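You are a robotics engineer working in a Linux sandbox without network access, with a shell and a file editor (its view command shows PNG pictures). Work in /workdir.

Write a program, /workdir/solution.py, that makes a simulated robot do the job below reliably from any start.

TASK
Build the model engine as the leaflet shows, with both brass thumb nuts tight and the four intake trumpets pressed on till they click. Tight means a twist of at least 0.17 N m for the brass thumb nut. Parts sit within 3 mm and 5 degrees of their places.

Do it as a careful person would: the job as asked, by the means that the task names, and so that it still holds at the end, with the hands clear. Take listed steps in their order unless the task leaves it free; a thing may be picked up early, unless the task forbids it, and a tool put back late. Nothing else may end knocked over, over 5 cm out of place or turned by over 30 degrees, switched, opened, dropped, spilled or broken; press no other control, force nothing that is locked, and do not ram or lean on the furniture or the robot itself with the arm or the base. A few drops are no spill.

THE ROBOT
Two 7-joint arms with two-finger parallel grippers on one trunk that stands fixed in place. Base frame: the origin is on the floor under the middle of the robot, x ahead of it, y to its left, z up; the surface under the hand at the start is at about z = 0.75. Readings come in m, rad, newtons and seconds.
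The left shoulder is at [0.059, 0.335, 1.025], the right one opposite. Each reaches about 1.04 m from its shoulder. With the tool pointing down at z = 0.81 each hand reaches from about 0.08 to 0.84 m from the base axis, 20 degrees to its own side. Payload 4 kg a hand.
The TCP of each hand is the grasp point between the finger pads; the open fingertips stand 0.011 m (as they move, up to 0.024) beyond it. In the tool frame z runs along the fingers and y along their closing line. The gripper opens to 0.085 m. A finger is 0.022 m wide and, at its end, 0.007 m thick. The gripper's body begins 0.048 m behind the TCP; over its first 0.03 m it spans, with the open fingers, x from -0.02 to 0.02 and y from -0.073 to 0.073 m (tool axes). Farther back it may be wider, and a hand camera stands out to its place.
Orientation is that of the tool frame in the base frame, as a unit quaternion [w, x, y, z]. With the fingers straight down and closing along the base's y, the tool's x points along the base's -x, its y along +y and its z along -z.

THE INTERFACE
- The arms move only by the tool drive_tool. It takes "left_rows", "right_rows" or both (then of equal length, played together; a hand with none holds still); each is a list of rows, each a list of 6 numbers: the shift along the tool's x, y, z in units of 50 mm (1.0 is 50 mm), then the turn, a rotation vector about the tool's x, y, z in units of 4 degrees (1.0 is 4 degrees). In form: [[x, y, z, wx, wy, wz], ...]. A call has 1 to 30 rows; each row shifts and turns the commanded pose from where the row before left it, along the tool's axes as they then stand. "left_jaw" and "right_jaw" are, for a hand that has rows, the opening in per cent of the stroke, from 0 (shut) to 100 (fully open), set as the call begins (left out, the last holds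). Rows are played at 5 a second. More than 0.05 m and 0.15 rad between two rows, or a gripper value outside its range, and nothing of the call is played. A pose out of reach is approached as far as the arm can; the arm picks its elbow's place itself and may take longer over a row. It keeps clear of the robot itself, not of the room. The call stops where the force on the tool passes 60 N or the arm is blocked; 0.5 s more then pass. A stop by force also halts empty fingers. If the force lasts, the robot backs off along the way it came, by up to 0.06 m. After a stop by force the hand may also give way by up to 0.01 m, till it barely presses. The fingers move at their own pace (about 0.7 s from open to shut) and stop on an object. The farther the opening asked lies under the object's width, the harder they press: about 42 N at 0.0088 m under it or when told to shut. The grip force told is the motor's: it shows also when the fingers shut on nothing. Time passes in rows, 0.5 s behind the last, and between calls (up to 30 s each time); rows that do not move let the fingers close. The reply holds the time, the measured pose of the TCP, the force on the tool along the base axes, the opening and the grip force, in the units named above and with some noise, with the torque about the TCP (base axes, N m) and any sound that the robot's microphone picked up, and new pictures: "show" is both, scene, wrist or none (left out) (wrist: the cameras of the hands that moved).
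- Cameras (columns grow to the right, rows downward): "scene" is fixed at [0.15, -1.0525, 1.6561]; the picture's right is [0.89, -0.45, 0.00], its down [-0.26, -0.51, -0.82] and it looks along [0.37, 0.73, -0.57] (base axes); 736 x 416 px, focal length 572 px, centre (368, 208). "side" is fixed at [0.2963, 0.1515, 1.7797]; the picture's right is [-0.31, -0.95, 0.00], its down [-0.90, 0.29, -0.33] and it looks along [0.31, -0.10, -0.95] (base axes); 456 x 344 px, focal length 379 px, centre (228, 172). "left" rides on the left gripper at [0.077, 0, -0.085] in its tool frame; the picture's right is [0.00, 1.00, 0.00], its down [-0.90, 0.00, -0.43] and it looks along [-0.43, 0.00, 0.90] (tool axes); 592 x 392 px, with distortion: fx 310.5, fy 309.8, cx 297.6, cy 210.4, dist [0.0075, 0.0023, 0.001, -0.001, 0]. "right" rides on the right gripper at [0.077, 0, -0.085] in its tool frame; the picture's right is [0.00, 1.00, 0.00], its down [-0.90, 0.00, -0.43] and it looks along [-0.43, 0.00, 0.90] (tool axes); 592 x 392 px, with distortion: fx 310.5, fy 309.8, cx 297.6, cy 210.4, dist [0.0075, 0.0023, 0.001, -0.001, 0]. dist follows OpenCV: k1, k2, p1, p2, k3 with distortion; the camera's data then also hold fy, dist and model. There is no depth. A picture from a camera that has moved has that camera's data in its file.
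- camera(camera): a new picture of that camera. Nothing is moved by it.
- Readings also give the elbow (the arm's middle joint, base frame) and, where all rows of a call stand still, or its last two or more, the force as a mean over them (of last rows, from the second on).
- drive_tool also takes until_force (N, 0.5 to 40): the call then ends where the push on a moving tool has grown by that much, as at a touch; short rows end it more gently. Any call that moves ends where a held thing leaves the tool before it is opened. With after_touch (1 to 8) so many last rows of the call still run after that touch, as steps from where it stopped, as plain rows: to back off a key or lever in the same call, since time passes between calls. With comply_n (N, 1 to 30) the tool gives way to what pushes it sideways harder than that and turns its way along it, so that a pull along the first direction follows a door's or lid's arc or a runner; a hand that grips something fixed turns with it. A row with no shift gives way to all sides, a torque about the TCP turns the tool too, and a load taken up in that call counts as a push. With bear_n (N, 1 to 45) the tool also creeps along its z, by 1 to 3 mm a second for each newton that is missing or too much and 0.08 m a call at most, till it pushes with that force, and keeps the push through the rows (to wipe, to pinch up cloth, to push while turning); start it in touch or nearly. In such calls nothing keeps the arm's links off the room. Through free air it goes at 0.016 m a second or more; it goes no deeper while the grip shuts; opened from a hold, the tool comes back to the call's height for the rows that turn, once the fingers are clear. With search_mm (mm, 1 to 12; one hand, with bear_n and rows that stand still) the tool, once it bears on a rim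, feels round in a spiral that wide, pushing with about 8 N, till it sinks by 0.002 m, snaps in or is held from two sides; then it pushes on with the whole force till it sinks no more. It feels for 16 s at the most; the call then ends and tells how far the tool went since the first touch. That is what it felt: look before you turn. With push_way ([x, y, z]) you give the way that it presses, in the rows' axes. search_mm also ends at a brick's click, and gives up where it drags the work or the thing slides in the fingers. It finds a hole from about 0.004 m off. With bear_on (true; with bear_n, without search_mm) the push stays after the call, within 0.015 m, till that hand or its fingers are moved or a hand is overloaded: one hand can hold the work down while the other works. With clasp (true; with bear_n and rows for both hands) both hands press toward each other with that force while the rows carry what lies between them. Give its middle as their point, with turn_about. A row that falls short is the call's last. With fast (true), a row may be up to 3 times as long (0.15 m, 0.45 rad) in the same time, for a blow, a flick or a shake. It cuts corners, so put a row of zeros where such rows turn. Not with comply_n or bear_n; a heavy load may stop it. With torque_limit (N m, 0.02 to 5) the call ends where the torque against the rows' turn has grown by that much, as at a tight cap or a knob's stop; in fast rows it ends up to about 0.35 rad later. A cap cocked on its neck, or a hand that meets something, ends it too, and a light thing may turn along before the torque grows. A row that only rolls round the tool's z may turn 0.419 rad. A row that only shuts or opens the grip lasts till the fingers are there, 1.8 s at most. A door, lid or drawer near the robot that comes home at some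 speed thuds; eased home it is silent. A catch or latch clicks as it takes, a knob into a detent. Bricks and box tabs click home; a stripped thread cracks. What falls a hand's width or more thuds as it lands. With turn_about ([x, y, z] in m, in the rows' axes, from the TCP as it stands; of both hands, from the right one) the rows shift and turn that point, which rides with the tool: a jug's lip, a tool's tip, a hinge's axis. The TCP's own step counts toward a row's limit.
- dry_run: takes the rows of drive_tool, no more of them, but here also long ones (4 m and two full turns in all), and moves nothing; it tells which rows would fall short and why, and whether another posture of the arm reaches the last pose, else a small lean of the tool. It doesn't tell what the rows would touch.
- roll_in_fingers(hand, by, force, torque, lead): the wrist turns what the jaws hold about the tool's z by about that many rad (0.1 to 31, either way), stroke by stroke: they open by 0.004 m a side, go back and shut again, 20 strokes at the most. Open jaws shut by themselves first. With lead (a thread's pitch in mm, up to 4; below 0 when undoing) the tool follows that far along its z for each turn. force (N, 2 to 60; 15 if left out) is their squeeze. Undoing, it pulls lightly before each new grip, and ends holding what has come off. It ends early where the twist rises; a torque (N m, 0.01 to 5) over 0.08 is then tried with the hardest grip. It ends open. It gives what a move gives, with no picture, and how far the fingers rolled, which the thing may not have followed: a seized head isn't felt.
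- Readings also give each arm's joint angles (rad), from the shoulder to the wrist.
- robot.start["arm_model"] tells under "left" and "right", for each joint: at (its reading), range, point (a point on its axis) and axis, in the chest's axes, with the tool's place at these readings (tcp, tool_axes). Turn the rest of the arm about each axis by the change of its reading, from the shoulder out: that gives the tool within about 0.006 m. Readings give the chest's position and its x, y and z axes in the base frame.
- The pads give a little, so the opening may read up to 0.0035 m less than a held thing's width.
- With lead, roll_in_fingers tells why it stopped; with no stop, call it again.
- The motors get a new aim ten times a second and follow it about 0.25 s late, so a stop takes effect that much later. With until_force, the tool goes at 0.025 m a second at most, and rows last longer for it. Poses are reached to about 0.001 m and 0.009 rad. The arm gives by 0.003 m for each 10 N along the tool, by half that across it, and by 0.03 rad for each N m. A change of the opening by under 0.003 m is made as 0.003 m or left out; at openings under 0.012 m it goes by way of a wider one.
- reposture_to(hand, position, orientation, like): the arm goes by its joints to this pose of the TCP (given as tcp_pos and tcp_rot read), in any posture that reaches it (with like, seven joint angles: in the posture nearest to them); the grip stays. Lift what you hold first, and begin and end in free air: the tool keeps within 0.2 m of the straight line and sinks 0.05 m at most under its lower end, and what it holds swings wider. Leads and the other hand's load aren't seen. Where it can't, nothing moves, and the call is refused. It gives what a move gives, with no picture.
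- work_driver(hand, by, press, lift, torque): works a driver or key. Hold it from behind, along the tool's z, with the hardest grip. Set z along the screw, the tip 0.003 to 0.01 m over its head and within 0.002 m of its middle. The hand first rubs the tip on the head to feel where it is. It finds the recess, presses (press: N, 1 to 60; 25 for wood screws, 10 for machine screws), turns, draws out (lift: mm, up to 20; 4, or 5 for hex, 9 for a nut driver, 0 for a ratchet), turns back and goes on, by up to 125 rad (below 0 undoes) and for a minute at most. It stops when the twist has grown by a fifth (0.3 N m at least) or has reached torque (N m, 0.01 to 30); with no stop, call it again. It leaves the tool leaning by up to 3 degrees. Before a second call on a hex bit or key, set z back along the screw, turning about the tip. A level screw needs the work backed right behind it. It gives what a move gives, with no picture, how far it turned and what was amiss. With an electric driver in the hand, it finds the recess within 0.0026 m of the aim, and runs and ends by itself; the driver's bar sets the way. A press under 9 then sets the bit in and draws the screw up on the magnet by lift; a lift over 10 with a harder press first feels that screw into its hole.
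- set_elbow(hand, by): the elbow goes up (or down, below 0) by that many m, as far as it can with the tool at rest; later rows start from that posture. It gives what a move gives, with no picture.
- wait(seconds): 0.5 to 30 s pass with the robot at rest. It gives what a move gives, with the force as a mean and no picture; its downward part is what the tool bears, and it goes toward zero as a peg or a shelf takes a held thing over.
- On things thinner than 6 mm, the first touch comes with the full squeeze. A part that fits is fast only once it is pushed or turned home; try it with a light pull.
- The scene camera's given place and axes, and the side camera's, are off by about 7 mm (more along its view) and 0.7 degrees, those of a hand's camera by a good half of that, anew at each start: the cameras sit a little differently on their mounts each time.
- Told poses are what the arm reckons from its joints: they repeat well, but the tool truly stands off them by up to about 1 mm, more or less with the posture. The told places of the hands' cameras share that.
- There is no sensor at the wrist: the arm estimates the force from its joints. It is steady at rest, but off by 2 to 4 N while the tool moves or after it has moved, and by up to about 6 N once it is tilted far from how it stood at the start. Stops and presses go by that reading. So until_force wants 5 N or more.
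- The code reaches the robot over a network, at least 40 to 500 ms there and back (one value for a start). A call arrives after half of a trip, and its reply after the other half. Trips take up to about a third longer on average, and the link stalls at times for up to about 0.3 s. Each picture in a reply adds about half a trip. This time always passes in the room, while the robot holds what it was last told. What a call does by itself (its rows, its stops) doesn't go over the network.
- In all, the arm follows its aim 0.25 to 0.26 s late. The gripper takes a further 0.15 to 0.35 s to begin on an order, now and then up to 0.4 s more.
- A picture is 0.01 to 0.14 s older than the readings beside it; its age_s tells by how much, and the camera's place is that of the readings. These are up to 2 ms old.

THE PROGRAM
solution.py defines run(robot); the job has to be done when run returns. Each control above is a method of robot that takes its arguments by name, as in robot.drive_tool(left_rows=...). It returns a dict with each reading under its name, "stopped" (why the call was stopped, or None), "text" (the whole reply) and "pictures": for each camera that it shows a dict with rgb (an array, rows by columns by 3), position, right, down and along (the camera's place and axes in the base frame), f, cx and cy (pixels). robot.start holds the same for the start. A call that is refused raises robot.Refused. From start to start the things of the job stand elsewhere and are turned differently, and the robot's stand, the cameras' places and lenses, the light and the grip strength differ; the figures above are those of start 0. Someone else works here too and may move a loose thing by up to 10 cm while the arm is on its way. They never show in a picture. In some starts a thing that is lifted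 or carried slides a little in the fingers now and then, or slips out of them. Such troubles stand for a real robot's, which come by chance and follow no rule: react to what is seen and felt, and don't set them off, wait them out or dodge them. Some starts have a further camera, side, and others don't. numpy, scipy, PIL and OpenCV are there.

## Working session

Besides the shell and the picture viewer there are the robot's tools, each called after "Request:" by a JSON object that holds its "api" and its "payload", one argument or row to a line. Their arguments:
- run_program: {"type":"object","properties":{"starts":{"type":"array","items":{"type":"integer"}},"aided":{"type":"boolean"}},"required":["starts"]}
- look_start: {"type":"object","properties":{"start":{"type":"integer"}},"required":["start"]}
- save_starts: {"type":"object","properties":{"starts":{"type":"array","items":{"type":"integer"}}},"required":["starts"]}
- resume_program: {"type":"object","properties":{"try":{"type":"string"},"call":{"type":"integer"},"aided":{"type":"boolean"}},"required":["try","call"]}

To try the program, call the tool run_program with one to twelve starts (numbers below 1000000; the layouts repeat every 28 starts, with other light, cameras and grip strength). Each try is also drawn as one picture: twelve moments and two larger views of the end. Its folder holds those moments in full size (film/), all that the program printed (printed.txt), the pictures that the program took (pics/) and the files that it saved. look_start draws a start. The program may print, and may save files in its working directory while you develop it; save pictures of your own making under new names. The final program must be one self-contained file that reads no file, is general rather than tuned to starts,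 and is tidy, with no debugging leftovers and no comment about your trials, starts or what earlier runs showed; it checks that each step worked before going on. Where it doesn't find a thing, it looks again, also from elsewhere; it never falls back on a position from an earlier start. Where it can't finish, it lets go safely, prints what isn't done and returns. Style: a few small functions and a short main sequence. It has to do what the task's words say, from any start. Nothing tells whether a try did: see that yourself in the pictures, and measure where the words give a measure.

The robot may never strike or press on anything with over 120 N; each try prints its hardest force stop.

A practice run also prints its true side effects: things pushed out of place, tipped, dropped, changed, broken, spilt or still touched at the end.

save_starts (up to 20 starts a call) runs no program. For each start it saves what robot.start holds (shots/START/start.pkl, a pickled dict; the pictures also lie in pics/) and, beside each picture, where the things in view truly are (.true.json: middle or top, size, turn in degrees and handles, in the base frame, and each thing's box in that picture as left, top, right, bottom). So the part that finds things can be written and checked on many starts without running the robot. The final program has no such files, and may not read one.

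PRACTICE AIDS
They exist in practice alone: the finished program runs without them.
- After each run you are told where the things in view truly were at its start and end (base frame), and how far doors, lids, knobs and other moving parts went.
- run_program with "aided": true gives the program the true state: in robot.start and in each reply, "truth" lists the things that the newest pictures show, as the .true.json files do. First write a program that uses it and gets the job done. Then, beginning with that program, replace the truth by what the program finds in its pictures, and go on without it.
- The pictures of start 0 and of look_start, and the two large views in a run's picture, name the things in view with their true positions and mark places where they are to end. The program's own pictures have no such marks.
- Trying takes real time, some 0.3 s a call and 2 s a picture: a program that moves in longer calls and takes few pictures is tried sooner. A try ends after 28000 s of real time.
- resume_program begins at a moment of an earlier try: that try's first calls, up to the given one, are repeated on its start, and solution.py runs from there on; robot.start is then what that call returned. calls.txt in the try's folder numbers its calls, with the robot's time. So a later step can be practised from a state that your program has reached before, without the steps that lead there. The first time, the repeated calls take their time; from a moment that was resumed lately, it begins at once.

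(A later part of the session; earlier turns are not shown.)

```bash
cd /workdir/dev; cat src/1_shapes.py src/2_vision.py
```

```text
"""Builds the model engine of the leaflet with two arms and their hand cameras.

Lengths are in mm and angles in degrees; a pose is a 4 x 4 matrix. Every part is found
by fitting a wire model of it to the edges in the hand cameras' pictures.
"""
import re
from collections import Counter
from contextlib import suppress
from dataclasses import dataclass, field, replace
from functools import cached_property, lru_cache
from itertools import product, takewhile

import cv2
import numpy as np
from numpy.linalg import inv, norm
from scipy.ndimage import maximum_filter1d
from scipy.spatial import KDTree
from scipy.spatial.transform import Rotation

TABLE = 750.0
BENCH = (200, 940, -560, 560)  # x and y range in which parts are looked for
X, Y, Z = np.eye(3)
GREY, RED, GOLD, BLUE = (0, 1), (1, 1), (2, 1), (3, 1)  # a tint, and that it is there
NOT_GREY, NOT_GOLD, NOT_BLUE = (0, 0), (2, 0), (3, 0)


# ---------------------------------------------------------------- poses

def frame(x=0, y=0, z=0, yaw=0, pitch=0, roll=0):
    """The pose with this origin and these turns about z, y and x."""
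    return rigid(Rotation.from_euler("ZYX", [yaw, pitch, roll], degrees=True), (x, y, z))


def rigid(rotation, origin):
    pose = np.eye(4)
    pose[:3, :3], pose[:3, 3] = rotation.as_matrix(), origin
    return pose


def nudge(step):
    """The pose of a small step: three shifts and a rotation vector."""
    return rigid(Rotation.from_rotvec(step[3:], degrees=True), step[:3])


def as_step(pose):
    return np.r_[pose[:3, 3], Rotation.from_matrix(pose[:3, :3]).as_rotvec(degrees=True)]


def shifted(pose, by):
    return frame(*by) @ pose


def moved(pose, points):
    return np.asarray(points) @ pose[:3, :3].T + pose[:3, 3]


def heading(vector):
    return np.degrees(np.arctan2(vector[..., 1], vector[..., 0]))


def apart(a, b):
    return norm(a[:3, 3] - b[:3, 3])


# ---------------------------------------------------------------- wire models

class Shape:
    """Boxes and rods, with points along the edges that a camera sees of them."""

    def __init__(self, pitch=3.0, bonus=0.0):
        self.pitch = pitch
        self.bonus = bonus              # added to its edges' score: above 0 if glints drown them
        self.solids = np.zeros((0, 9))  # centre, half size, 1 for each axis across a rod
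        self.marks = np.zeros((0, 7))   # point, direction, radius if it is a rod's side
        self.probes = np.zeros((0, 5))  # point, which tint, whether it is there

    def line(self, a, b, radius=0.0):
        a, way = np.array(a, float), np.subtract(b, a)
        count = max(2, round(norm(way) / self.pitch))
        points = a + np.outer((np.arange(count) + 0.5) / count, way)
        self.marks = np.r_[self.marks, np.c_[points, [[*way / norm(way), radius]] * count]]
        return self

    def outline(self, xs, ys, z):
        for x, y in zip(xs, ys):
            self.line((x, ys[0], z), (x, ys[1], z)).line((xs[0], y, z), (xs[1], y, z))
        return self

    def ring(self, centre, radius, axis=Z):
        count = max(12, round(8 * radius / self.pitch))
        angle = (np.arange(count)[:, None] + 0.5) * 2 * np.pi / count
        out = np.cos(angle) * np.roll(axis, 1) + np.sin(angle) * np.roll(axis, 2)
        marks = np.c_[centre + radius * out, np.cross(axis, out), np.zeros(count)]
        self.marks = np.r_[self.marks, marks]
        return self

    def solid(self, xs, ys, zs):
        spans = np.array([xs, ys, zs], float)
        self.solids = np.r_[self.solids, [[*spans.mean(1), *np.ptp(spans, axis=1) / 2, 0, 0, 0]]]
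        return self

    def box(self, xs, ys, zs):
        for x, y in product(xs, ys):
            self.line((x, y, zs[0]), (x, y, zs[1]))
        return self.solid(xs, ys, zs).outline(xs, ys, zs[0]).outline(xs, ys, zs[1])

    def rod(self, radius, span, axis=Z, at=(0, 0, 0), rims=(0, 1)):
        ends = at + np.outer(span, axis)
        half = radius * (1 - axis) + axis * np.ptp(span) / 2
        self.solids = np.r_[self.solids, [[*ends.mean(0), *half, *1 - axis]]]
        for rim in rims:
            self.ring(ends[rim], radius, axis)
        return self.line(*ends, radius).line(*ends, -radius)

    def paint(self, xs, ys, zs, colour):
        self.probes = np.r_[self.probes, [(*point, *colour) for point in product(xs, ys, zs)]]
        return self

    def joined(self, other, at=(0, 0, 0)):
        both = Shape()
        both.solids = np.r_[self.solids, other.solids + np.r_[at, np.zeros(6)]]
        both.marks, both.probes = np.r_[self.marks, other.marks + np.r_[at, np.zeros(4)]], self.probes
        return both

    def edges(self, eye):
        """Points and directions of the edges that are in sight from the eye."""
        points, ways, radius = self.marks[:, :3], self.marks[:, 3:6], self.marks[:, 6:]
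        out = eye - points
        out -= ways * (out * ways).sum(1, keepdims=True)
        far = norm(out, axis=1, keepdims=True) + 1e-9
        lean = np.clip(radius / far, -1, 1)
        points = points + radius * (out * lean + np.cross(ways, out) * np.sqrt(1 - lean ** 2)) / far
        seen = (abs(lean[:, 0]) < 0.9) & ~self.hides(points, eye)
        return points[seen], ways[seen]

    def hides(self, points, eye):
        """Whether the line from each point to the eye runs through a solid."""
        centre, half, across = self.solids[:, :3], self.solids[:, 3:6] - 0.3, self.solids[:, 6:]
        way = eye - points + 1e-9
        is_near = norm(np.cross(way, eye - centre.mean(0)), axis=1) < self.radius * norm(way, axis=1)
        if not is_near.any():
            return is_near
        start, way = points[is_near, None] - centre, way[is_near, None]
        first, last = (-half * np.sign(way) - start) / way, (half * np.sign(way) - start) / way
        a, b = (way ** 2 * across).sum(2) + 1e-12, (way * start * across).sum(2)
        c = (start ** 2 * across).sum(2) - (half * across).max(1) ** 2
        root, is_rod = np.sqrt(np.maximum(b * b - a * c, 0)), across.any(1)
        first = np.maximum(first.max(2), np.where(is_rod, (-b - root) / a, 0))
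        last = np.minimum(last.min(2), np.where(is_rod, (-b + root) / a, 1))
        is_near[is_near] = (np.maximum(first, 0) < np.minimum(last, 1)).any(1)
        return is_near

    def gap(self, points):
        """About how far each point is from the solids; below 0 inside."""
        centre, half, across = np.split(self.solids, 3, axis=1)
        off = abs(points[:, None] - centre)
        off = np.where(across, norm(off * across, axis=2, keepdims=True), off)
        return (off - half).max(2).min(1)

    @cached_property
    def radius(self):
        centre = self.solids[:, :3]
        return norm(abs(centre - centre.mean(0)) + self.solids[:, 3:6], axis=1).max()

    @cached_property
    def skin(self):
        """Points spread over the solids' surfaces."""
        found = []
        for centre, half, across in self.solids.reshape(-1, 3, 3):
            steps = [np.linspace(-1, 1, 2 + int(min(h / 3, 1 + h / 5))) for h in half]
            unit = np.array([p for p in product(*steps) if np.abs(p).max() == 1])
            reach = np.maximum(norm(unit * across, axis=1, keepdims=True), 1)
            found.append(centre + half * np.where(across, unit / reach, unit))
        return np.vstack(found)


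def both(size):
    return -size, size


STUDS = ((-68, 10), (68, -10))
CYLINDERS = (-42, -14, 14, 42)
SPIGOT_ROW = -29
PLINTH, DECK, BLOCK_TOP, HEAD_TOP, COVER_TOP, STUD_TOP = 15, 43.7, 83.7, 103.7, 127.7, 139


def crankcase():
    shape = Shape(4).solid(both(102), both(48), (1, 15)).outline(both(102), both(48), 15)
    shape.outline(both(102), both(48), 2).outline(both(35), (-43, -33), 15.3)
    shape.outline(both(78), both(21), 15.3).outline(both(56), both(15), DECK)
    for side in both(1):
        shape.solid(both(78), (15 * side, 21 * side), (15, DECK))
        shape.line((-78, 21 * side, DECK), (78, 21 * side, DECK))
        for end in both(1):
            shape.solid((56 * end, 78 * end), (4.2 * side, 21 * side), (15, DECK))
            shape.line((56 * end, 4.2 * side, DECK), (78 * end, 4.2 * side, DECK))
            shape.line((78 * end, 4.2 * side, DECK), (78 * end, 21 * side, DECK))
            shape.line((78 * end, 21 * side, 15), (78 * end, 21 * side, DECK))
    for x, y in STUDS:
        shape.rod(3, (DECK, STUD_TOP), at=(x, y, 0), rims=())
    shape.paint(range(-30, 31, 10), [38], [15], GREY).paint(range(-30, 31, 10), [-38], [15], NOT_GREY)
    return shape.paint(both(92), (-40, 0, 40), [15], GREY)


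def drilled(shape, top):
    """Block, head and cover each have a hole for either stud."""
    for (x, y), z in product(STUDS, (0, top)):
        shape.ring((x, y, z), 3.4)
    return shape


def block():
    shape = drilled(Shape().box(both(78), both(17.6), (0, 40)), 40).outline(both(56), both(15), 0)
    for x in CYLINDERS:
        shape.ring((x, 0, 40), 12.8)
    return shape.paint(both(68), both(8), [30], GREY).paint(both(28), both(12), [30], GREY)


def head():
    shape = drilled(Shape().box(both(78), both(17.6), (0, 20)), 20).box(both(55), (-39, -17.6), (8, 20))
    for x, side in product(both(26), both(1)):
        shape.box((x - 3, x + 3), (3.8 * side, 9 * side), (20, 33))
    for x in CYLINDERS:
        shape.rod(5, (20, 26.5), at=(x, SPIGOT_ROW, 0), rims=(0,)).ring((x, SPIGOT_ROW, 27.5), 4)
    return shape.paint((-70, -40, 0, 40, 70), [0], [15], GREY).paint(CYLINDERS, [-30], [15], GREY)


def cover():
    shape = Shape().box(both(78), both(17), (0, 20.5)).solid(both(75), both(14), (20, 24))
    return drilled(shape, 24).outline(both(56), both(12.5), 0).paint(range(-70, 71, 28), both(12), [18], RED)


def crankshaft():
    shape = Shape(bonus=0.2).rod(3.9, (-80, -51), X, rims=()).rod(3.9, (51, 80), X, rims=())
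    for x, side in product(CYLINDERS, both(6.5)):
        shape.rod(11.5, (x + side - 2.5, x + side + 2.5), X).paint([x + side], [0], [5], GREY)
        shape.paint([x + side], [3 * side], [0], NOT_GREY)
    shape.paint([84.5], (-8, 0, 8), [5], GREY).paint((-85, -84, -83), (-4, 0, 4), [2], GOLD)
    return shape.rod(16.9, (80.9, 88), X).rod(10, (-86.6, -81.1), X)


def camshaft():
    shape = Shape(2, bonus=0.6).rod(3, both(51), X)
    for x, side in product((7, 17.5, 34.5, 46), both(1)):
        shape.rod(5.3, (x * side - 3, x * side + 3), X).paint([x * side], both(1), [1], GREY)
    shape.paint((-50, -48, 48, 50), both(1), [0], GREY).paint((-57, -55, 55, 57), both(1), [0], NOT_GREY)
    return shape.paint(range(-48, 49, 8), both(8.5), [0], NOT_GREY)


def shaft_rest():
    """Its thin plate is modelled as sunk into the table, since a fingertip may well land on it."""
    shape = Shape(bonus=0.1).solid(both(71), both(36), (-4, -2)).outline(both(71), both(36), 4)
    for end, side in product(both(1), repeat=2):
        shape.box((61.3 * end, 68.7 * end), (16.7 + 5.8 * side, 16.7 + 12 * side), (4, 29.3))
        shape.box((23.5 * end, 28.5 * end), (-20.4 + 5 * side, -20.4 + 10 * side), (4, 22))
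    return shape.paint(both(50), (-30, -10), [4], NOT_GREY)


def liner():
    shape = Shape(2, bonus=-0.14).rod(9.9, (0, 25), rims=(0,)).rod(12, (25, 28), rims=(1,)).ring(28 * Z, 7.9)
    return shape.paint(both(7), both(7), [28], NOT_GOLD).paint(both(14), both(14), [28], NOT_GREY)


def fallen_liner(is_lying):
    shape = Shape(2, bonus=0.1 if is_lying else -0.14).rod(9.9, (0, 25), rims=(0,)).rod(12, (25, 28))
    shape.ring(0 * Z, 7.9).ring(28 * Z, 7.9)
    if is_lying:
        return shape.paint([-9.5], both(2), (3, 8, 13, 18), GREY).paint([0], both(18), (4, 14, 24), NOT_GREY)
    return shape.paint(both(6), both(6), [0], NOT_GOLD).paint(both(12), both(12), [0], NOT_GREY)


def thumb_nut():
    shape = Shape(2).rod(12.4, (5, 14), rims=(0,)).ring(15 * Z, 11.85).ring(15 * Z, 3.2)
    return shape.solid(both(4), both(4), (0, 5)).paint(both(6), both(6), [13], GOLD)


def trumpet():
    shape = Shape(2).rod(9.1, (0, 3)).rod(7, (3, 34), rims=()).rod(10.8, (41, 42), rims=(1,))
    return shape.solid(both(6), both(6), (34, 41)).paint([0], both(4), (4, 15, 27, 38), GOLD)


def tip_depth(width):
    """How far the fingertips stand beyond the TCP at this opening."""
    return np.sqrt(57.5 ** 2 - (width / 2 - 5.5) ** 2) - 33


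@lru_cache
def gripper_shape(width):
    """Fingers and gripper body, in the tool's frame."""
    shape, tip = Shape(), tip_depth(width)
    for side in both(1):
        for half, thick, near, far in ((11, 7.5, 0, 10), (11, 12, 10, 34), (15, 28, 34, 62)):
            shape.solid(both(half), (side * width / 2, side * (width / 2 + thick)), (tip - far, tip - near))
    return shape.solid(both(20), both(63 + width / 8), (-100, -48))


@lru_cache
def hand_shape(width):
    """The gripper with the camera and the wrist behind it."""
    shape = Shape().solid((-62, 38), both(38), (-140, -76)).solid((62, 102), both(14), (-114, -78))
    return shape.solid((-46, 74), both(47), (-240, -140)).joined(gripper_shape(width))


def pad_edges(width):
    """The edges of the finger pads that the hand's own camera sees."""
    shape, tip = Shape(2), tip_depth(width)
    for side in both(1):
        y = side * width / 2
        shape.line((-11, y, tip - 34), (-11, y, tip - 4)).line((-8, y, tip), (8, y, tip))
        shape.line((11, y + 1.55 * side, tip - 32), (11, y + 1.55 * side, tip - 4))
        shape.line((10.4, y + side, tip - 0.6), (10.4, y + 6 * side, tip - 0.6))
    return shape


# ---------------------------------------------------------------- seeing

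MOUNT = frame(77, 0, -84.3, pitch=-25.5) @ frame(yaw=90)  # a hand camera in its tool's frame
ON_TABLE = (20, 20, 0.3, 0.05, 0.05, 20)  # how far a fit may shift and turn a thing, per axis


def grain(image):
    """Edge directions as complex numbers of the doubled angle, of length near 1 on a clear edge."""
    shade = cv2.GaussianBlur(np.log(np.float32(image) + 15), (0, 0), 0.8)
    gx, gy = (cv2.Sobel(shade, -1, dx, 1 - dx, scale=1 / 8) for dx in (1, 0))
    xx, yy, xy = (cv2.transform(a * b, np.ones((1, 3))) for a, b in ((gx, gx), (gy, gy), (gx, gy)))
    return (xx - yy + 2j * xy) / (xx + yy + 0.004)


class View:
    """One picture of a hand camera, with the place it was taken from."""

    def __init__(self, picture, hand):
        self.hand, self.width = hand, hand.width
        self.lens = np.array([[picture["f"], 0, picture["cx"]],
                              [0, picture.get("fy", picture["f"]), picture["cy"]], [0, 0, 1]])
        bent = np.array(picture.get("dist", np.zeros(5)), float)
        self.image = cv2.undistort(np.array(picture["rgb"], np.uint8), self.lens, bent)
        axes = np.c_[picture["right"], picture["down"], picture["along"]]
        self.tool = rigid(Rotation.from_matrix(axes), 1000 * np.array(picture["position"])) @ inv(MOUNT)
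        self.blockers = [(gripper_shape(round(self.width - 2)), self.tool)]

    @property
    def camera(self):
        return self.tool @ self.hand.mount

    @cached_property
    def grain(self):
        return grain(self.image)

    def hue(self):
        shade = np.log(np.float32(self.image) + 10)
        return cv2.transform(shade, np.array([[-1, 0, 1], [1, -1, 0], [0, 1, -1], [-1, 0, 1]], float))

    @cached_property
    def tint(self):
        """How grey, red, golden and blue each pixel is beside the wooden table, in per cent."""
        return np.uint8(100 * np.clip((self.hue() - self.hand.wood - (0.1, 0.1, 0.1, 0.42)) / 0.22, 0, 1))

    def pixels(self, points):
        """Where points of the camera's frame show."""
        return points[..., :2] / np.maximum(points[..., 2:], 1) * self.lens.diagonal()[:2] + self.lens[:2, 2]

    def shows(self, points, others=()):
        """Which points of the base frame lie in the picture with nothing in front of them."""
        spots = self.pixels(moved(inv(self.camera), points))
        seen = ((spots > 6) & (spots < np.subtract(self.image.shape[1::-1], 7))).all(1)
        for shape, pose in [*self.blockers, *others]:
            back = inv(pose)
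            seen[seen] = ~shape.hides(moved(back, points[seen]), moved(back, self.camera[:3, 3]))
        return seen

    def edges(self, shape, pose, others=()):
        points, ways = shape.edges(moved(inv(pose), self.camera[:3, 3]))
        seen = self.shows(moved(pose, points), others)
        return points[seen], ways[seen]

    def trace(self, edges, pose):
        """The pixels of model edges and the unit vectors across them."""
        to_camera = inv(self.camera) @ pose
        spots = self.pixels(moved(to_camera, edges[0]))
        along = self.pixels(moved(to_camera, edges[0] + 0.1 * edges[1])) - spots
        return spots, along[:, ::-1] * (1, -1) / (norm(along, axis=1, keepdims=True) + 1e-9)

    def sample(self, spots, image=None):
        spots = spots.astype(np.float32)
        return np.float32(cv2.remap(self.image if image is None else image, spots[..., 0], spots[..., 1],
                                    cv2.INTER_CUBIC, borderMode=cv2.BORDER_REPLICATE))

    def agreement(self, edges, pose):
        """For each model edge point, how well the picture's edges run along it: -1 to 1."""
        spots, across = self.trace(edges, pose)
        column, row = np.clip(np.rint(spots), 0, np.subtract(self.image.shape[1::-1], 1)).astype(int).T
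        return (self.grain[row, column] * (across @ (1, -1j)) ** 2).real

    def miscolour(self, shape, pose, others=()):
        """For each of the model's colour probes in sight, how wrong the picture's tint is: 0 to 1."""
        points, (which, wanted) = moved(pose, shape.probes[:, :3]), shape.probes[:, 3:].T
        tints = self.sample(self.pixels(moved(inv(self.camera), points))[None], self.tint)[0] / 100
        return abs(which.astype(int).choose(tints.T) - wanted)[self.shows(points, others)]

    def measure(self, edges, pose, reach):
        """Pixels from each model edge point to the picture's edge, their weights, and
        how each point's pixel follows a step of the thing."""
        spots, across = self.trace(edges, pose)
        steps = np.arange(-reach - 1, reach + 1.1, 0.5)
        strip = spots[:, None] + steps[:, None] * across[:, None]
        colour = sum(self.sample(strip + k * across[:, None, ::-1] * (1, -1)) for k in (-1, 0, 1)) / 3
        slope = norm(colour[:, 2:] - colour[:, :-2], axis=2)
        peaks = (slope[:, 1:-1] >= slope[:, :-2]) & (slope[:, 1:-1] > slope[:, 2:])
        liking = peaks * np.sqrt(slope[:, 1:-1]) * np.exp(-(steps[2:-2] / reach) ** 2)
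        best, rows = liking.argmax(1), np.arange(len(spots))
        before, peak, after = (slope[rows, best + k] for k in range(3))
        miss = steps[best + 2] + 0.25 * (before - after) / np.minimum(before - 2 * peak + after, -1e-6)
        weight = peaks.any(1) * np.clip((peak - 3) / 17, 0, 1)
        to_camera = inv(self.camera) @ pose
        points, gain = moved(to_camera, edges[0]), across * self.lens.diagonal()[:2]
        pull = np.c_[gain, -(gain * points[:, :2]).sum(1) / points[:, 2]] / points[:, 2:] @ to_camera[:3, :3]
        return np.where(weight > 0, miss, 0), weight, np.c_[pull, np.radians(np.cross(edges[0], pull))]


def solve(miss, weight, slopes, reach, stiffness, drift):
    """The step that best explains the misses, outliers aside, against a spring to the first guess."""
    step = np.zeros(len(stiffness))
    for _ in range(6):
        trust = weight / (1 + ((miss - slopes @ step) / (0.2 * reach)) ** 2) / 4
        firmness = slopes.T @ (trust[:, None] * slopes) + stiffness
        step = np.linalg.solve(firmness, slopes.T @ (trust * miss) - stiffness @ drift)
    return step


def sightings(shape, pose, views, others=()):
    found = [(view, view.edges(shape, pose, others)) for view in views]
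    return [(view, edges) for view, edges in found if len(edges[0]) > 5]


def rating(shape, agreement, miscolour):
    return (agreement + shape.bonus) * np.maximum(1.2 - 1.2 / max(float(shape.probes[:, 4].mean()), 0.5) * miscolour, 0)


def likeness(shape, pose, views, others=()):
    """How well the pictures' edges bear out a thing at this pose: about 0 for not at all, 1 at best."""
    lines = [view.agreement(edges, pose) for view, edges in sightings(shape, pose, views, others)]
    return np.concatenate(lines + [np.zeros(10)]).mean()


def match(shape, pose, views, others=()):
    """The same by edges and colour together, for a thing on the table."""
    wrong = [view.miscolour(shape, pose, others) for view in views]
    return rating(shape, likeness(shape, pose, views, others), np.concatenate(wrong + [[1]]).mean())


def fit(shape, guess, views, play=ON_TABLE, others=(), axes=None, reaches=(9, 5, 3, 2, 2)):
    """The pose near the guess at which the model's edges lie on the pictures'.
    The play is about the given axes; without them, about the guess's own."""
    pose = guess
    basis = np.kron(np.eye(2), np.eye(3) if axes is None else guess[:3, :3].T @ axes[:3, :3])
    stiffness = basis @ np.diag(np.power(play, -2.0)) @ basis.T
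    for turn, reach in enumerate(reaches):
        if turn in (0, 2):
            seen = sightings(shape, pose, views, others)
        if not seen:
            break
        parts = map(np.concatenate, zip(*[view.measure(edges, pose, reach) for view, edges in seen]))
        pose = pose @ nudge(solve(*parts, reach, stiffness, as_step(inv(guess) @ pose)))
    return pose


def best_fit(shape, guesses, views, play, others=(), axes=None):
    """The likeness and pose of the best fit from these guesses, of which the first has a lead."""
    poses = [fit(shape, guess, views, play, others, axes) for guess in guesses]
    scores = np.array([likeness(shape, pose, views, others) for pose in poses])
    best = np.argmax(scores + 0.12 * (np.arange(len(poses)) == 0))
    return scores[best], poses[best]


def calibrate(views, shape=None, pose=None, reaches=(5, 3, 2, 2)):
    """Fits the cameras' mounts to their hands' own fingers and, if given, to a thing on the table."""
    hands = list({view.hand.name: view.hand for view in views}.values())
    stiffness = np.diag(np.power((20.0, 20, 20, 2, 2, 2) * len(hands) + (20, 20, 0.02, 0.02, 0.02, 20), -2))
    for reach in reaches:
        rows = []
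        for view in views:
            marks = pad_edges(view.width).marks
            targets = [((marks[:, :3], marks[:, 3:6]), view.tool, 0)]
            targets += [(edges, pose, 1) for _, edges in sightings(shape, pose, [view])] if shape else []
            for edges, place, is_free in targets:
                miss, weight, slopes = view.measure(edges, place, reach)
                link = inv(view.camera) @ place
                pull, twist = slopes[:, :3] @ link[:3, :3].T, slopes[:, 3:] @ link[:3, :3].T
                twist = twist + np.radians(np.cross(link[:3, 3], pull))
                by_mounts = np.kron([hand is view.hand for hand in hands], np.c_[-pull, -twist])
                rows.append((miss, weight, np.c_[by_mounts, is_free * slopes]))
        drift = np.concatenate([as_step(inv(MOUNT) @ hand.mount) for hand in hands] + [np.zeros(6)])
        steps = solve(*map(np.concatenate, zip(*rows)), reach, stiffness, drift).reshape(-1, 6)
        for hand, step in zip(hands, steps):
            hand.mount = hand.mount @ nudge(step)
        pose = pose @ nudge(steps[-1]) if shape else None


def find_mount(hand, views):
    """A first calibration from the fingers alone, wherever the camera sits on its mount."""
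    pads = [(view, np.split(pad_edges(view.width).marks[::2, :6], 2, axis=1)) for view in views]

    def fitness(mount):
        hand.mount = mount
        return np.mean([view.agreement(edges, view.tool).mean() for view, edges in pads])

    def refined(mount):
        hand.mount = mount
        calibrate(views, reaches=(6, 4, 3, 2, 2))
        return hand.mount

    shifts = product(np.arange(-10, 10.1, 1.25), np.arange(-10, 10.1, 2.5), np.arange(-12, 12.1, 4))
    mounts = sorted((MOUNT @ frame(*shift) for shift in shifts), key=fitness)
    hand.mount = max(map(refined, mounts[-8:]), key=fitness)


def flattened(image, warp, size):
    return cv2.warpPerspective(image, warp, size, flags=cv2.WARP_INVERSE_MAP | cv2.INTER_LINEAR)


class PlanView:
    """Several views laid over each other at any height, to search a stretch of the table or of a higher floor."""
    CELL, LAYER, WAYS, RIM = 1.5, 5, 8, 80

    def __init__(self, views, area, others=(), floor=TABLE):
        self.views, self.others, self.floor, self.corner = views, others, floor, np.array(area[::2], float)
        self.size = tuple(int(np.ptp(span) / self.CELL) for span in (area[:2], area[2:]))
        self.layers = {}

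    @cached_property
    def masks(self):
        """For each view, a small picture of how much each pixel counts."""
        masks = []
        for view in self.views:
            columns, rows = np.meshgrid(*(np.arange(0, n, 4) for n in view.image.shape[1::-1]))
            rays = np.c_[columns.ravel(), rows.ravel(), np.ones(rows.size)] @ inv(view.lens).T
            fall = np.maximum(-rays @ view.camera[2, :3], 0.01)
            on_floor = moved(view.camera, rays * ((view.camera[2, 3] - self.floor) / fall)[:, None])
            free = view.shows(on_floor, self.others).reshape(rows.shape)
            steep = (fall / norm(rays, axis=1)).reshape(rows.shape)
            masks.append((cv2.erode(free.astype(np.uint8), np.ones((3, 3))) * steep ** 2).astype(np.float32))
        return masks

    def layer(self, index):
        """Maps in per cent of what lies at this height: one for each edge direction, then the tints."""
        if index not in self.layers:
            total = np.zeros((*self.size[::-1], 6), np.float32)
            plane = np.array([[self.CELL, 0, self.corner[0]], [0, self.CELL, self.corner[1]],
                              [0, 0, self.floor + index * self.LAYER], [0, 0, 1]])
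            for view, mask in zip(self.views, self.masks):
                warp = view.lens @ inv(view.camera)[:3] @ plane
                weight = flattened(mask, np.diag([0.25, 0.25, 1]) @ warp, self.size)
                x, y, w, h = cv2.boundingRect((weight > 0).astype(np.uint8))
                if w > 4 and h > 4:
                    warp = warp @ [[1, 0, x], [0, 1, y], [0, 0, 1]]
                    lines, tint = grain(flattened(view.image, warp, (w, h))), flattened(view.tint, warp, (w, h))
                    maps = np.dstack([100 * lines.real, 100 * lines.imag, tint[..., :3], np.ones((h, w), np.uint8)])
                    total[y:y + h, x:x + w] += maps * weight[y:y + h, x:x + w, None]
            real, imaginary, *tints = np.moveaxis(total[..., :5] / (total[..., 5:] + 0.1), 2, 0)
            angles = np.arange(self.WAYS, dtype=np.float32) * 2 * np.pi / self.WAYS
            maps = [real * np.cos(angle) + imaginary * np.sin(angle) for angle in angles] + tints
            self.layers[index] = [np.pad(np.rint(one).astype(np.int16), self.RIM) for one in maps]
        return self.layers[index]

    def under(self, point, which):
        """One of the maps, shifted so that each cell holds what lies at this offset from it."""
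        x, y = np.rint(point[:2] / self.CELL).astype(int) + self.RIM
        return self.layer(round(point[2] / self.LAYER))[which][y:y + self.size[1], x:x + self.size[0]]

    def search(self, shape, lie, yaws, count):
        """The likeliest poses of a thing that lies so on the floor, turned by one of the yaws.
        If those go all round, each place is given both ways round, as the two look much alike."""
        points, ways = shape.edges(moved(inv(lie), 1e4 * Z))
        level = np.flatnonzero((abs(ways @ lie[2, :3]) < 0.5) & (moved(lie, points)[:, 2] > 4))
        level = level[np.linspace(0, len(level) - 1, min(len(level), 90)).astype(int)]
        best, best_yaw = np.zeros(self.size[::-1], np.float32), np.zeros(self.size[::-1])
        for yaw in yaws:
            pose, (lines, wrong) = frame(yaw=yaw) @ lie, np.zeros((2, *best.shape), np.int16)
            for point, way in zip(moved(pose, points[level]), ways[level] @ pose[:3, :3].T):
                lines += self.under(point, round((heading(way) + 90) * self.WAYS / 180) % self.WAYS)
            for point, (which, wanted) in zip(moved(pose, shape.probes[:, :3]), shape.probes[:, 3:]):
                if wanted or self.floor == TABLE:
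                    wrong += abs(self.under(point, self.WAYS + int(which)) - 100 * int(wanted))
            score = rating(shape, lines / np.float32(100 * len(level)), wrong / np.float32(100 * len(shape.probes)))
            best_yaw[score > best] = yaw
            best = np.maximum(best, score)
        peaks = np.argwhere((best > 0) & (best == cv2.dilate(best, np.ones((7, 7)))))
        peaks = peaks[np.argsort(-best[tuple(peaks.T)])[:count]]
        return [frame(*self.corner + self.CELL * peak[::-1], self.floor, best_yaw[tuple(peak)] + flip) @ lie
                for peak in peaks for flip in range(0, max(yaws) + 1, 180)]

    def clutter(self):
        """Points on whatever else is on the table: other kits and the leaning leaflets."""
        def maps(index):
            return [one[self.RIM:-self.RIM, self.RIM:-self.RIM] for one in self.layer(index)[self.WAYS:]]

        def points(mask, z):
            return np.c_[self.corner + 4 * self.CELL * np.argwhere(mask[::4, ::4])[:, ::-1], np.full(mask[::4, ::4].sum(), z)]

        found, filled = [], True
        for index in range(10):
            filled &= cv2.blur(np.max(maps(index), axis=0), (3, 3)) > 70
            found.append(points(filled, TABLE + index * self.LAYER))
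        found = [layer[layer[:, 0] < 770] for layer in found]
        grey, other = maps(0)[0], cv2.blur(np.max(maps(0), axis=0), (41, 21))
        edge = cv2.blur(np.roll(grey, -3, 1) - np.roll(grey, 3, 1), (1, 31))
        feet = points((edge > 45) & (np.roll(other, -22, 1) > 55), TABLE)
        found += [feet[feet[:, 0] > 750] + (0.53 * z, 0, z) for z in range(0, 260, 15)]
        return np.vstack(found)
```

```bash
cd /workdir/dev; cat src/3_parts.py src/4_hands.py
```

```text
# ---------------------------------------------------------------- the parts

DOWN = frame(pitch=180)  # fingers down, camera on the robot's side


@dataclass(eq=False)
class Grip:
    held: np.ndarray   # the part's pose in the tool's frame
    width: float
    final: bool        # whether the part can be fitted to the engine in this grip
    cost: float = 0
    spare: float = 13  # how much wider than the part the fingers open

    @property
    def opening(self):
        return self.width + self.spare


@dataclass(eq=False)
class Lie:
    """A way in which a part may rest on the table."""
    pose: np.ndarray
    yaws: range  # at which it is searched for
    play: tuple = ON_TABLE
    fallen: Shape = None  # its model then, if only a fall leaves it so


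@dataclass(eq=False)
class Kind:
    """A kind of part: its model, and how it may lie and be taken."""
    name: str
    shape: Shape
    lies: list                                 # the handiest first
    grips: list = field(default_factory=list)
    twins: list = field(default_factory=list)  # turns that leave it as it is
    rocks: list = field(default_factory=list)  # leans that the closing fingers may give it
    ends: tuple = None                         # x, y and height at which to push a long part along
    stages: int = 1                            # in how many of the lies it may be put down


@dataclass(eq=False)
class Part:
    kind: Kind
    lie: Lie
    pose: np.ndarray

    @property
    def shape(self):
        return self.lie.fallen or self.kind.shape

    def reaches_into(self, other):
        middles = moved(inv(other.pose) @ self.pose, self.kind.shape.solids[:, :3])
        return other.kind.shape.gap(middles).min() < 0

    def is_clear_of(self, others):
        """The posts of the shafts' rest may stand between a shaft's webs, so they do not count."""
        return not any(self.reaches_into(other) or other.reaches_into(self)
                       for other in others if REST not in (self.kind, other.kind))

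    def floats(self, others):
        """Whether neither the table nor one of the others bears it."""
        skin = moved(self.pose, self.kind.shape.skin)
        return skin[:, 2].min() > TABLE + 3 and all(
            other.kind.shape.gap(moved(inv(other.pose), skin)).min() > 8 for other in others)


@dataclass(eq=False)
class Step:
    """One part's way onto the engine, in the crankcase's frame."""
    kind: Kind
    seat: tuple
    level: float      # the height that the fingertips have to stay above
    entry: float      # the part's height just before it meets what guides it
    aside: float = 0  # how far off to look from, if the part hides its seat
    face: Shape = None  # colours that show it is there, where the engine has like edges without it
    force: float = 15
    nudges: tuple = ((0, 0), (1, 0), (-1, 0), (0, 1), (0, -1))  # tried in turn where it does not go in


def turned(pose, step, play=ON_TABLE, span=360, fallen=None):
    return [Lie(pose, range(0, span, step), play, fallen)]


def upright(pose=np.eye(4), fallen=None):
    return [Lie(pose, range(1), ON_TABLE[:5] + (0.01,), fallen)]


def grips(tips, floor, width, tilts, final, lie=np.eye(4), **more):
    """Grips from above on a part that lies so, tilted about the closing line by each of the tilts.
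    The fingertips are at tips, or as much higher as keeps their corners above the floor."""
    found = []
    for tilt, yaw in product(tilts, (0, 180)):
        height = max(tips[2], floor + 11 * abs(np.sin(np.radians(tilt))))
        tool = frame(*tips[:2], height, pitch=tilt) @ frame(yaw=yaw) @ DOWN @ frame(z=-tip_depth(width))
        found.append(Grip(inv(tool) @ lie, width, abs(tilt) <= final, **more))
    return found


def rocking(y, z):
    return [frame(y=y, z=z, roll=roll) @ frame(y=-y, z=-z) for roll in both(10)]


def with_tumbles(kind, width, height, depth):
    """Adds a long box's lies after a fall, and grips so deep that right it by way of standing it on end."""
    on_side, over = frame(0, height / 2, width / 2, roll=90), frame(z=height, roll=180)
    kind.lies += [Lie(frame(-height / 2, 0, 78, pitch=90), range(0), fallen=kind.shape)]
    kind.lies += turned(on_side, 3, fallen=kind.shape) + turned(over, 3, span=180, fallen=kind.shape)
    for lie, across, top in ((frame(), width, height), (on_side, height, width), (over, width, height)):
        kind.grips += grips((0, 0, top - depth), 3, across, (0, -40, 40, -50, 50), -1, lie, cost=6)
    return replace(kind, stages=3)


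SLOPING = (20, 20, 8, 0.01, 8, 20)  # a shaft lies on the table, on a wooden rest or half on each
LYING, TOPPLED = frame(-14, 0, 9.9, pitch=85.2), frame(-21, 0, 9.2, pitch=87.5)  # a liner, a trumpet
TILTS = (0, -10, 10, -20, 20, -30, 30)
FLIPS = [frame(), frame(yaw=180)]
ROLLS = [frame(roll=roll) for roll in TILTS]
SPINS = [frame(yaw=yaw) for yaw in range(0, 360, 15)]

BLOCK = with_tumbles(Kind("cylinder block", block(), turned(frame(), 3, span=180),
                          grips((0, 0, 12), 4, 35.6, TILTS, 20) + grips((0, 0, 24), 4, 35.6, TILTS[:3], 20, cost=8),
                          FLIPS, rocking(0, 25), (78, 0, 18)), 35.6, 40, 15)
HEAD = Kind("cylinder head", head(), turned(frame(), 3),
            grips((0, -10.7, 4), 2, 57, TILTS, 20) + grips((0, 0, 22), 21, 58, TILTS[:3], -1, frame(yaw=90), cost=4),
            [frame()], rocking(-10.7, 14), (78, -5, 8))
COVER = with_tumbles(Kind("cam cover", cover(), turned(frame(), 3, span=180),
                          grips((0, 0, 10), 9, 35, TILTS, 20), FLIPS, rocking(0, 17), (78, 0, 10)), 35, 24, 24)
CRANKSHAFT = Kind("crankshaft", crankshaft(),
                  turned(frame(z=13.5, pitch=-2.4), 3, SLOPING) + turned(frame(z=24), 3, SLOPING),
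                  [grip for x in (14, 0, 28) for grip in grips((x, 0, -5), -8, 23.5, TILTS, 10, cost=abs(x - 14) / 10)],
                  ROLLS, ends=(88, 0, 9))
CAMSHAFT = Kind("camshaft", camshaft(),
                [Lie(frame(z=z), range(0, 180, 4), play) for z, play in ((5.8, ON_TABLE), (11, SLOPING), (19, SLOPING))],
                grips((0, 0, -4), -4, 12, TILTS, 10, spare=8)
                + grips((40, 0, -4), -4, 12, (0, 20, 40), -1, spare=8, cost=12),
                [flip @ roll for flip in FLIPS for roll in ROLLS], ends=(51, 0, 2))
LINER = Kind("cylinder liner", liner(),
             upright() + turned(LYING, 10, fallen=fallen_liner(True)) + upright(frame(z=28, pitch=180), fallen_liner(False)),
             grips((0, 0, 20), 2, 24, TILTS, 20)
             + grips((3, 0, 2), 2, 24, (35, 45, 55), -1, LYING)
             + grips((-5, 0, 2), 2, 19.8, (0, -20), -1, LYING)
             + grips((0, 0, 2), 2, 19.8, (-45, -55), -1, LYING)
             + grips((0, 0, 2), 2, 28, (0, -20, 20), -1, frame(yaw=90) @ LYING), SPINS, stages=2)
NUT = Kind("thumb nut", thumb_nut(), upright(), grips((0, 0, 3), 2, 25, TILTS, 0), SPINS)
TRUMPET = Kind("intake trumpet", trumpet(), upright() + turned(TOPPLED, 10),
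               grips((0, 0, 32), 2, 22, TILTS, 0)
               + grips((-7, 0, 2), 2, 14.2, (35, 45, 55), 0, TOPPLED)
               + grips((-3, 0, 2), 2, 14.2, TILTS, -1, TOPPLED)
               + grips((0, 0, 2), 2, 42, (20, -20, 30, -30), -1, frame(yaw=90) @ TOPPLED), SPINS, stages=2)

REST = Kind("shafts' rest", shaft_rest(), turned(frame(), 3))

OVER_STUDS = STUD_TOP + 5
MARGINS = (-58, -28, 0, 28, 58), both(13)  # places on block, head and cover that are clear of all holes
STEPS = [Step(CRANKSHAFT, (0, 0, 39), DECK, DECK + 20),
         Step(BLOCK, (0, 0, DECK), DECK, OVER_STUDS, 50, Shape().paint(*MARGINS, [38], BLUE)),
         *[Step(LINER, (x, 0, BLOCK_TOP - 28), BLOCK_TOP, BLOCK_TOP + 6,
                face=Shape().paint(both(7), both(7), [28], NOT_BLUE)) for x in CYLINDERS],
         Step(HEAD, (0, 0, BLOCK_TOP), BLOCK_TOP, OVER_STUDS, 55, Shape().paint(*MARGINS, [0], NOT_BLUE)),
         Step(CAMSHAFT, (0, 0, HEAD_TOP + 10.3), HEAD_TOP, HEAD_TOP + 22, 45,
              nudges=((4, 0), (-4, 0), (0, 1.5), (0, -1.5), (8, 0), (-8, 0))),
         Step(COVER, (0, 0, HEAD_TOP), HEAD_TOP, OVER_STUDS, 50, Shape().paint(*MARGINS, [20], RED)),
         *[Step(NUT, (x, y, COVER_TOP), COVER_TOP, OVER_STUDS) for x, y in STUDS],
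         *[Step(TRUMPET, (x, SPIGOT_ROW, HEAD_TOP), HEAD_TOP, COVER_TOP + 4, force=10) for x in CYLINDERS]]


def candidates(wanted, plan, known=(), fallen=None):
    """(match, part) for the places where the views seem to show the wanted parts, best first.
    Those of the fallen kind may lie in any way."""
    found = []
    for kind, lie in [(kind, lie) for kind in wanted for lie in kind.lies if kind is fallen or not lie.fallen]:
        shape = lie.fallen or kind.shape
        guesses = plan.search(shape, lie.pose, lie.yaws, 2 * wanted[kind] + (6 if lie.fallen and not kind.ends else 2))
        for guess in guesses + [part.pose for part in known if part.lie is lie]:
            pose = fit(shape, guess, plan.views, lie.play, plan.others, frame(yaw=heading(guess[:3, 0])), (5, 3, 2, 2))
            found.append((match(shape, pose, plan.views, plan.others), Part(kind, lie, pose)))
    return sorted(found, key=lambda entry: -entry[0])


# ---------------------------------------------------------------- moving

CRUISE = TABLE + 230  # the TCP's height on the way, clear of the studs with any part in hand
LOW = 60              # how high a part is carried over the table and the things on it
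UPPER_ARM, FOREARM, WRIST = 421, 314, 309  # the last from the wrist's middle to the TCP
ROLL = (-330, 3)      # how far the wrist's last joint can roll the tool
AT_EASE = [0, 0.3, -0.3, 1.6, 0.1, 1.3, 2]  # joint angles with neither shoulder nor wrist turned over


class Trouble(Exception):
    """A step did not go as it should."""


def upward(tool):
    """The way nearest to straight up in which the fingers slide off what they straddle."""
    way = Z - tool[:3, 1] * tool[2, 1]
    return way / norm(way)


def backed(tool, by):
    return shifted(tool, by * upward(tool))


class Hand:
    """One arm with its gripper and camera."""

    def __init__(self, robot, name):
        self.robot, self.name, self.side = robot, name, 1 if name == "right" else -1
        self.shoulder = np.array([59, -330 * self.side, 1025])
        self.rest = frame(390, -530 * self.side, 1030, -90 * self.side) @ DOWN
        self.mount, self.wood = MOUNT, np.zeros(4)
        self.skew = np.eye(4)         # the camera's reckoning of the tool against the arm's
        self.part = self.grip = None  # what it holds, and how
        self.clicked = False
        self.note(robot.start)
        self.aim = self.pose

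    def note(self, reply):
        """Takes in a reply's readings, and its picture if there is one."""
        read = {key[len(self.name) + 1:]: value for key, value in reply.items() if key.startswith(self.name)}
        told = rigid(Rotation.from_quat(np.roll(read["tcp_rot"], -1)), 1000 * np.array(read["tcp_pos"]))
        self.width, self.joints = 1000 * read["gripper_width"], list(read["joint angles"])
        picture = (reply.get("pictures") or {}).get(self.name)
        if picture:
            self.view = View(picture, self)
            self.skew = inv(told) @ self.view.tool
        self.pose, self.reply, self.push = told @ self.skew, reply, read["wrist_force"][2]
        self.clicked |= any(sound in reply["text"] for sound in ("snap", "click"))

    def bearing(self, poses):
        return heading(poses[..., :3, 3] - self.shoulder)

    def roll_at(self, poses, near=np.mean(ROLL)):
        """The tool's roll at these poses, counted as the wrist's last joint does."""
        x, z = poses[..., :3, 0], poses[..., :3, 2]
        roll = self.side * (heading(-x - z * x[..., 2:] / (1.0001 - z[..., 2:])) - self.bearing(poses))
        return (roll - near + 180) % 360 + near - 180

    def strain(self, poses):
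        """How hard these poses are for the arm: near 0 if easy, infinite if out of its range.
        The wrist has to stay bent downward, since it may turn over where it is straight."""
        z, roll = poses[..., :3, 2], self.roll_at(poses)
        out = poses[..., :3, 3] - WRIST * z - self.shoulder
        far, level = norm(out, axis=-1), norm(out[..., :2], axis=-1)
        fold = np.arccos(np.clip((FOREARM ** 2 + far ** 2 - UPPER_ARM ** 2) / (2 * FOREARM * far), -1, 1))
        slope, ahead = np.arctan2(out[..., 2], level) - fold, (z * out)[..., :2].sum(-1) / level
        bend = np.degrees(np.arcsin(np.clip(ahead * np.sin(slope) - z[..., 2] * np.cos(slope), -1, 1)))
        bend = np.where(ahead * np.cos(slope) + z[..., 2] * np.sin(slope) > 0, bend, 180 - bend)
        cramped = np.maximum(0, far - 670) + np.maximum(0, 250 - out[..., 0]) + 4 * np.maximum(0, abs(bend - 60) - 32)
        cost = cramped / 15 + far / 600 + 6 * (1 + z[..., 2]) + abs(roll + 110) / 200
        in_range = (280 < far) & (far < 728) & (8 < bend) & (bend < 108) & (ROLL[0] < roll) & (roll < ROLL[1])
        return np.where(in_range & (z[..., 2] < -0.55), cost, np.inf)

    def route(self, *stops, pace=(48, 7.2)):
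        """Poses at most a pace apart (mm, degrees) from the present aim through the stops."""
        def posture(pose, roll):
            lean = Rotation.align_vectors([pose[:3, 2]], [-Z])[0].as_rotvec(degrees=True)
            return np.r_[pose[:3, 3], lean[:2], self.bearing(pose) + self.side * roll]

        poses, a = [], posture(self.aim, self.roll_at(self.aim, np.degrees(self.joints[6]) - 160))
        for b in [posture(stop, self.roll_at(stop)) for stop in stops]:
            count = int(max(norm((b - a)[:3]) / pace[0], norm((b - a)[3:]) / pace[1])) + 1
            for x, y, z, *lean, yaw in np.linspace(a, b, count + 1)[1:]:
                poses.append(nudge([x, y, z, *lean, 0]) @ frame(yaw=yaw) @ DOWN)
            a = b
        return poses

    def line(self, by, pace=40):
        """Poses that shift the aim straight by so much."""
        count = int(norm(by) / pace) + 1
        return [shifted(self.aim, np.multiply(by, (k + 1) / count)) for k in range(count)]

    def high(self, pose, height=CRUISE):
        """The pose lifted to this height at least, and drawn in as far as reach and leaflets ask."""
        pose = shifted(pose, (min(0, 730 - pose[0, 3]), 0, max(0, height - pose[2, 3])))
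        out = moved(pose, -WRIST * Z) - self.shoulder
        spare = min(1, np.sqrt(max(710 ** 2 - out[2] ** 2, 0)) / norm(out[:2]))
        return shifted(pose, (spare - 1) * out * (1, 1, 0))

    def rows(self, poses):
        steps = [as_step(inv(a) @ b) for a, b in zip([self.aim, *poses], poses)]
        return {self.name + "_rows": (np.array(steps) / [50, 50, 50, 4, 4, 4]).tolist()}

    def can_follow(self, *stops):
        poses = self.route(*stops, pace=(500, 60))
        return len(poses) <= 30 and "fall short" not in self.robot.dry_run(**self.rows(poses))["text"]

    def order(self, poses, opening=None):
        """The arguments of a drive through the poses."""
        order, self.aim = self.rows(poses), poses[-1]
        if opening is not None:
            order[self.name + "_jaw"] = float(np.clip(opening / 0.853, 0, 100))
        return order

    def drive(self, poses, opening=None, look=False, **options):
        """Plays the poses, with a picture at the end if asked; returns why that was stopped, if it was."""
        poses = poses + poses[-1:] * look
        for first in range(0, len(poses), 30):
            show = "wrist" if look and first + 30 >= len(poses) else "none"
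            self.note(self.robot.drive_tool(**self.order(poses[first:first + 30], opening), show=show, **options))
            is_short = self.reply["stopped"] or "out of reach" in self.reply["text"]
            if is_short:
                self.aim = self.pose
            if self.part and self.width < self.grip.width - 5:
                name, self.part = self.part.kind.name, None
                raise Trouble(f"the {name} slipped out of the fingers")
            if is_short:
                return self.reply["stopped"]

    def go(self, *stops, **options):
        """Moves through free air."""
        if self.drive(self.route(*stops), **options) or norm(as_step(inv(stops[-1]) @ self.pose)) > 8:
            raise Trouble(f"the {self.name} hand did not get where it was sent")

    def travel(self, pose, **options):
        self.go(self.high(self.pose), self.high(pose), pose, **options)

    def carry(self, pose, engine, **options):
        """Travels with a part, no higher than the engine and the wrist ask, so that it would not fall far."""
        load = np.r_[hand_shape(round(self.width)).skin, moved(self.grip.held, self.part.kind.shape.skin)]
        way, lifts = [self.aim, *self.route(self.high(self.aim, 0), self.high(pose, 0), pose, pace=(30, 7))], []
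        for stop in way:
            points = moved(inv(engine) @ stop, load)
            floor = np.where((abs(points[:, :2]) < (120, 66)).all(1), OVER_STUDS + 6, LOW)
            ups = (floor - points[:, 2]).max(initial=0) + np.arange(0, 161, 20)
            lifts.append(ups[np.argmin(np.minimum(self.strain(np.array([shifted(stop, up * Z) for up in ups])), 50) + ups / 8)])
        self.go(*map(shifted, way, np.outer(maximum_filter1d(lifts, 3), Z)), pose, **options)

    def park(self):
        if apart(self.pose, self.rest) > 20:
            self.travel(self.rest)

    def withdraw(self):
        """Lifts the hand clear from wherever it is, and sets the arm right if a joint has turned over."""
        self.aim = self.pose
        if self.pose[2, 3] < CRUISE - 50:
            self.rise(CRUISE - 40 - self.pose[2, 3])
        self.drive(self.route(self.high(self.pose)))
        if self.joints[1] < 0 or abs(self.joints[4]) > 2 or self.joints[5] < 0:
            turn = np.roll(Rotation.from_matrix(self.rest[:3, :3]).as_quat(), 1)
            self.note(self.robot.reposture_to(hand=self.name, position=list(self.rest[:3, 3] / 1000),
                                              orientation=list(turn), like=AT_EASE))
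            self.aim = self.pose

    def settle(self, pose, within=0.5):
        """Corrects small misses, which the joints' friction leaves, until the tool is at the pose."""
        for _ in range(4):
            miss = as_step(inv(self.pose) @ pose)
            if norm(np.r_[pose[:3, :3] @ miss[:3] * (1, 1, 0.5), miss[3:] * 1.2]) < within:
                break
            count = int(max(norm(miss[:3]) / 40, norm(miss[3:]) / 7)) + 1
            self.drive([self.aim @ nudge(miss * (k + 1) / count) for k in range(count)])

    def lower(self, height, force=12, way=Z):
        """Goes down to this height of the TCP or till it meets that force; returns how far above it ends."""
        self.drive(self.line(way * (height - self.pose[2, 3]) / way[2], 8), until_force=force)
        return self.pose[2, 3] - height

    def rise(self, by, **options):
        self.drive(self.line(by * upward(self.aim), 20), **options)

    def jaws(self, opening):
        self.drive([self.aim], opening)

    def ease(self):
        """Takes off the push with which the tool bears on something."""
        if self.pose[2, 3] > self.aim[2, 3] + 1.5:
            self.drive(self.line((self.pose[2, 3] - self.aim[2, 3]) * Z))
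```

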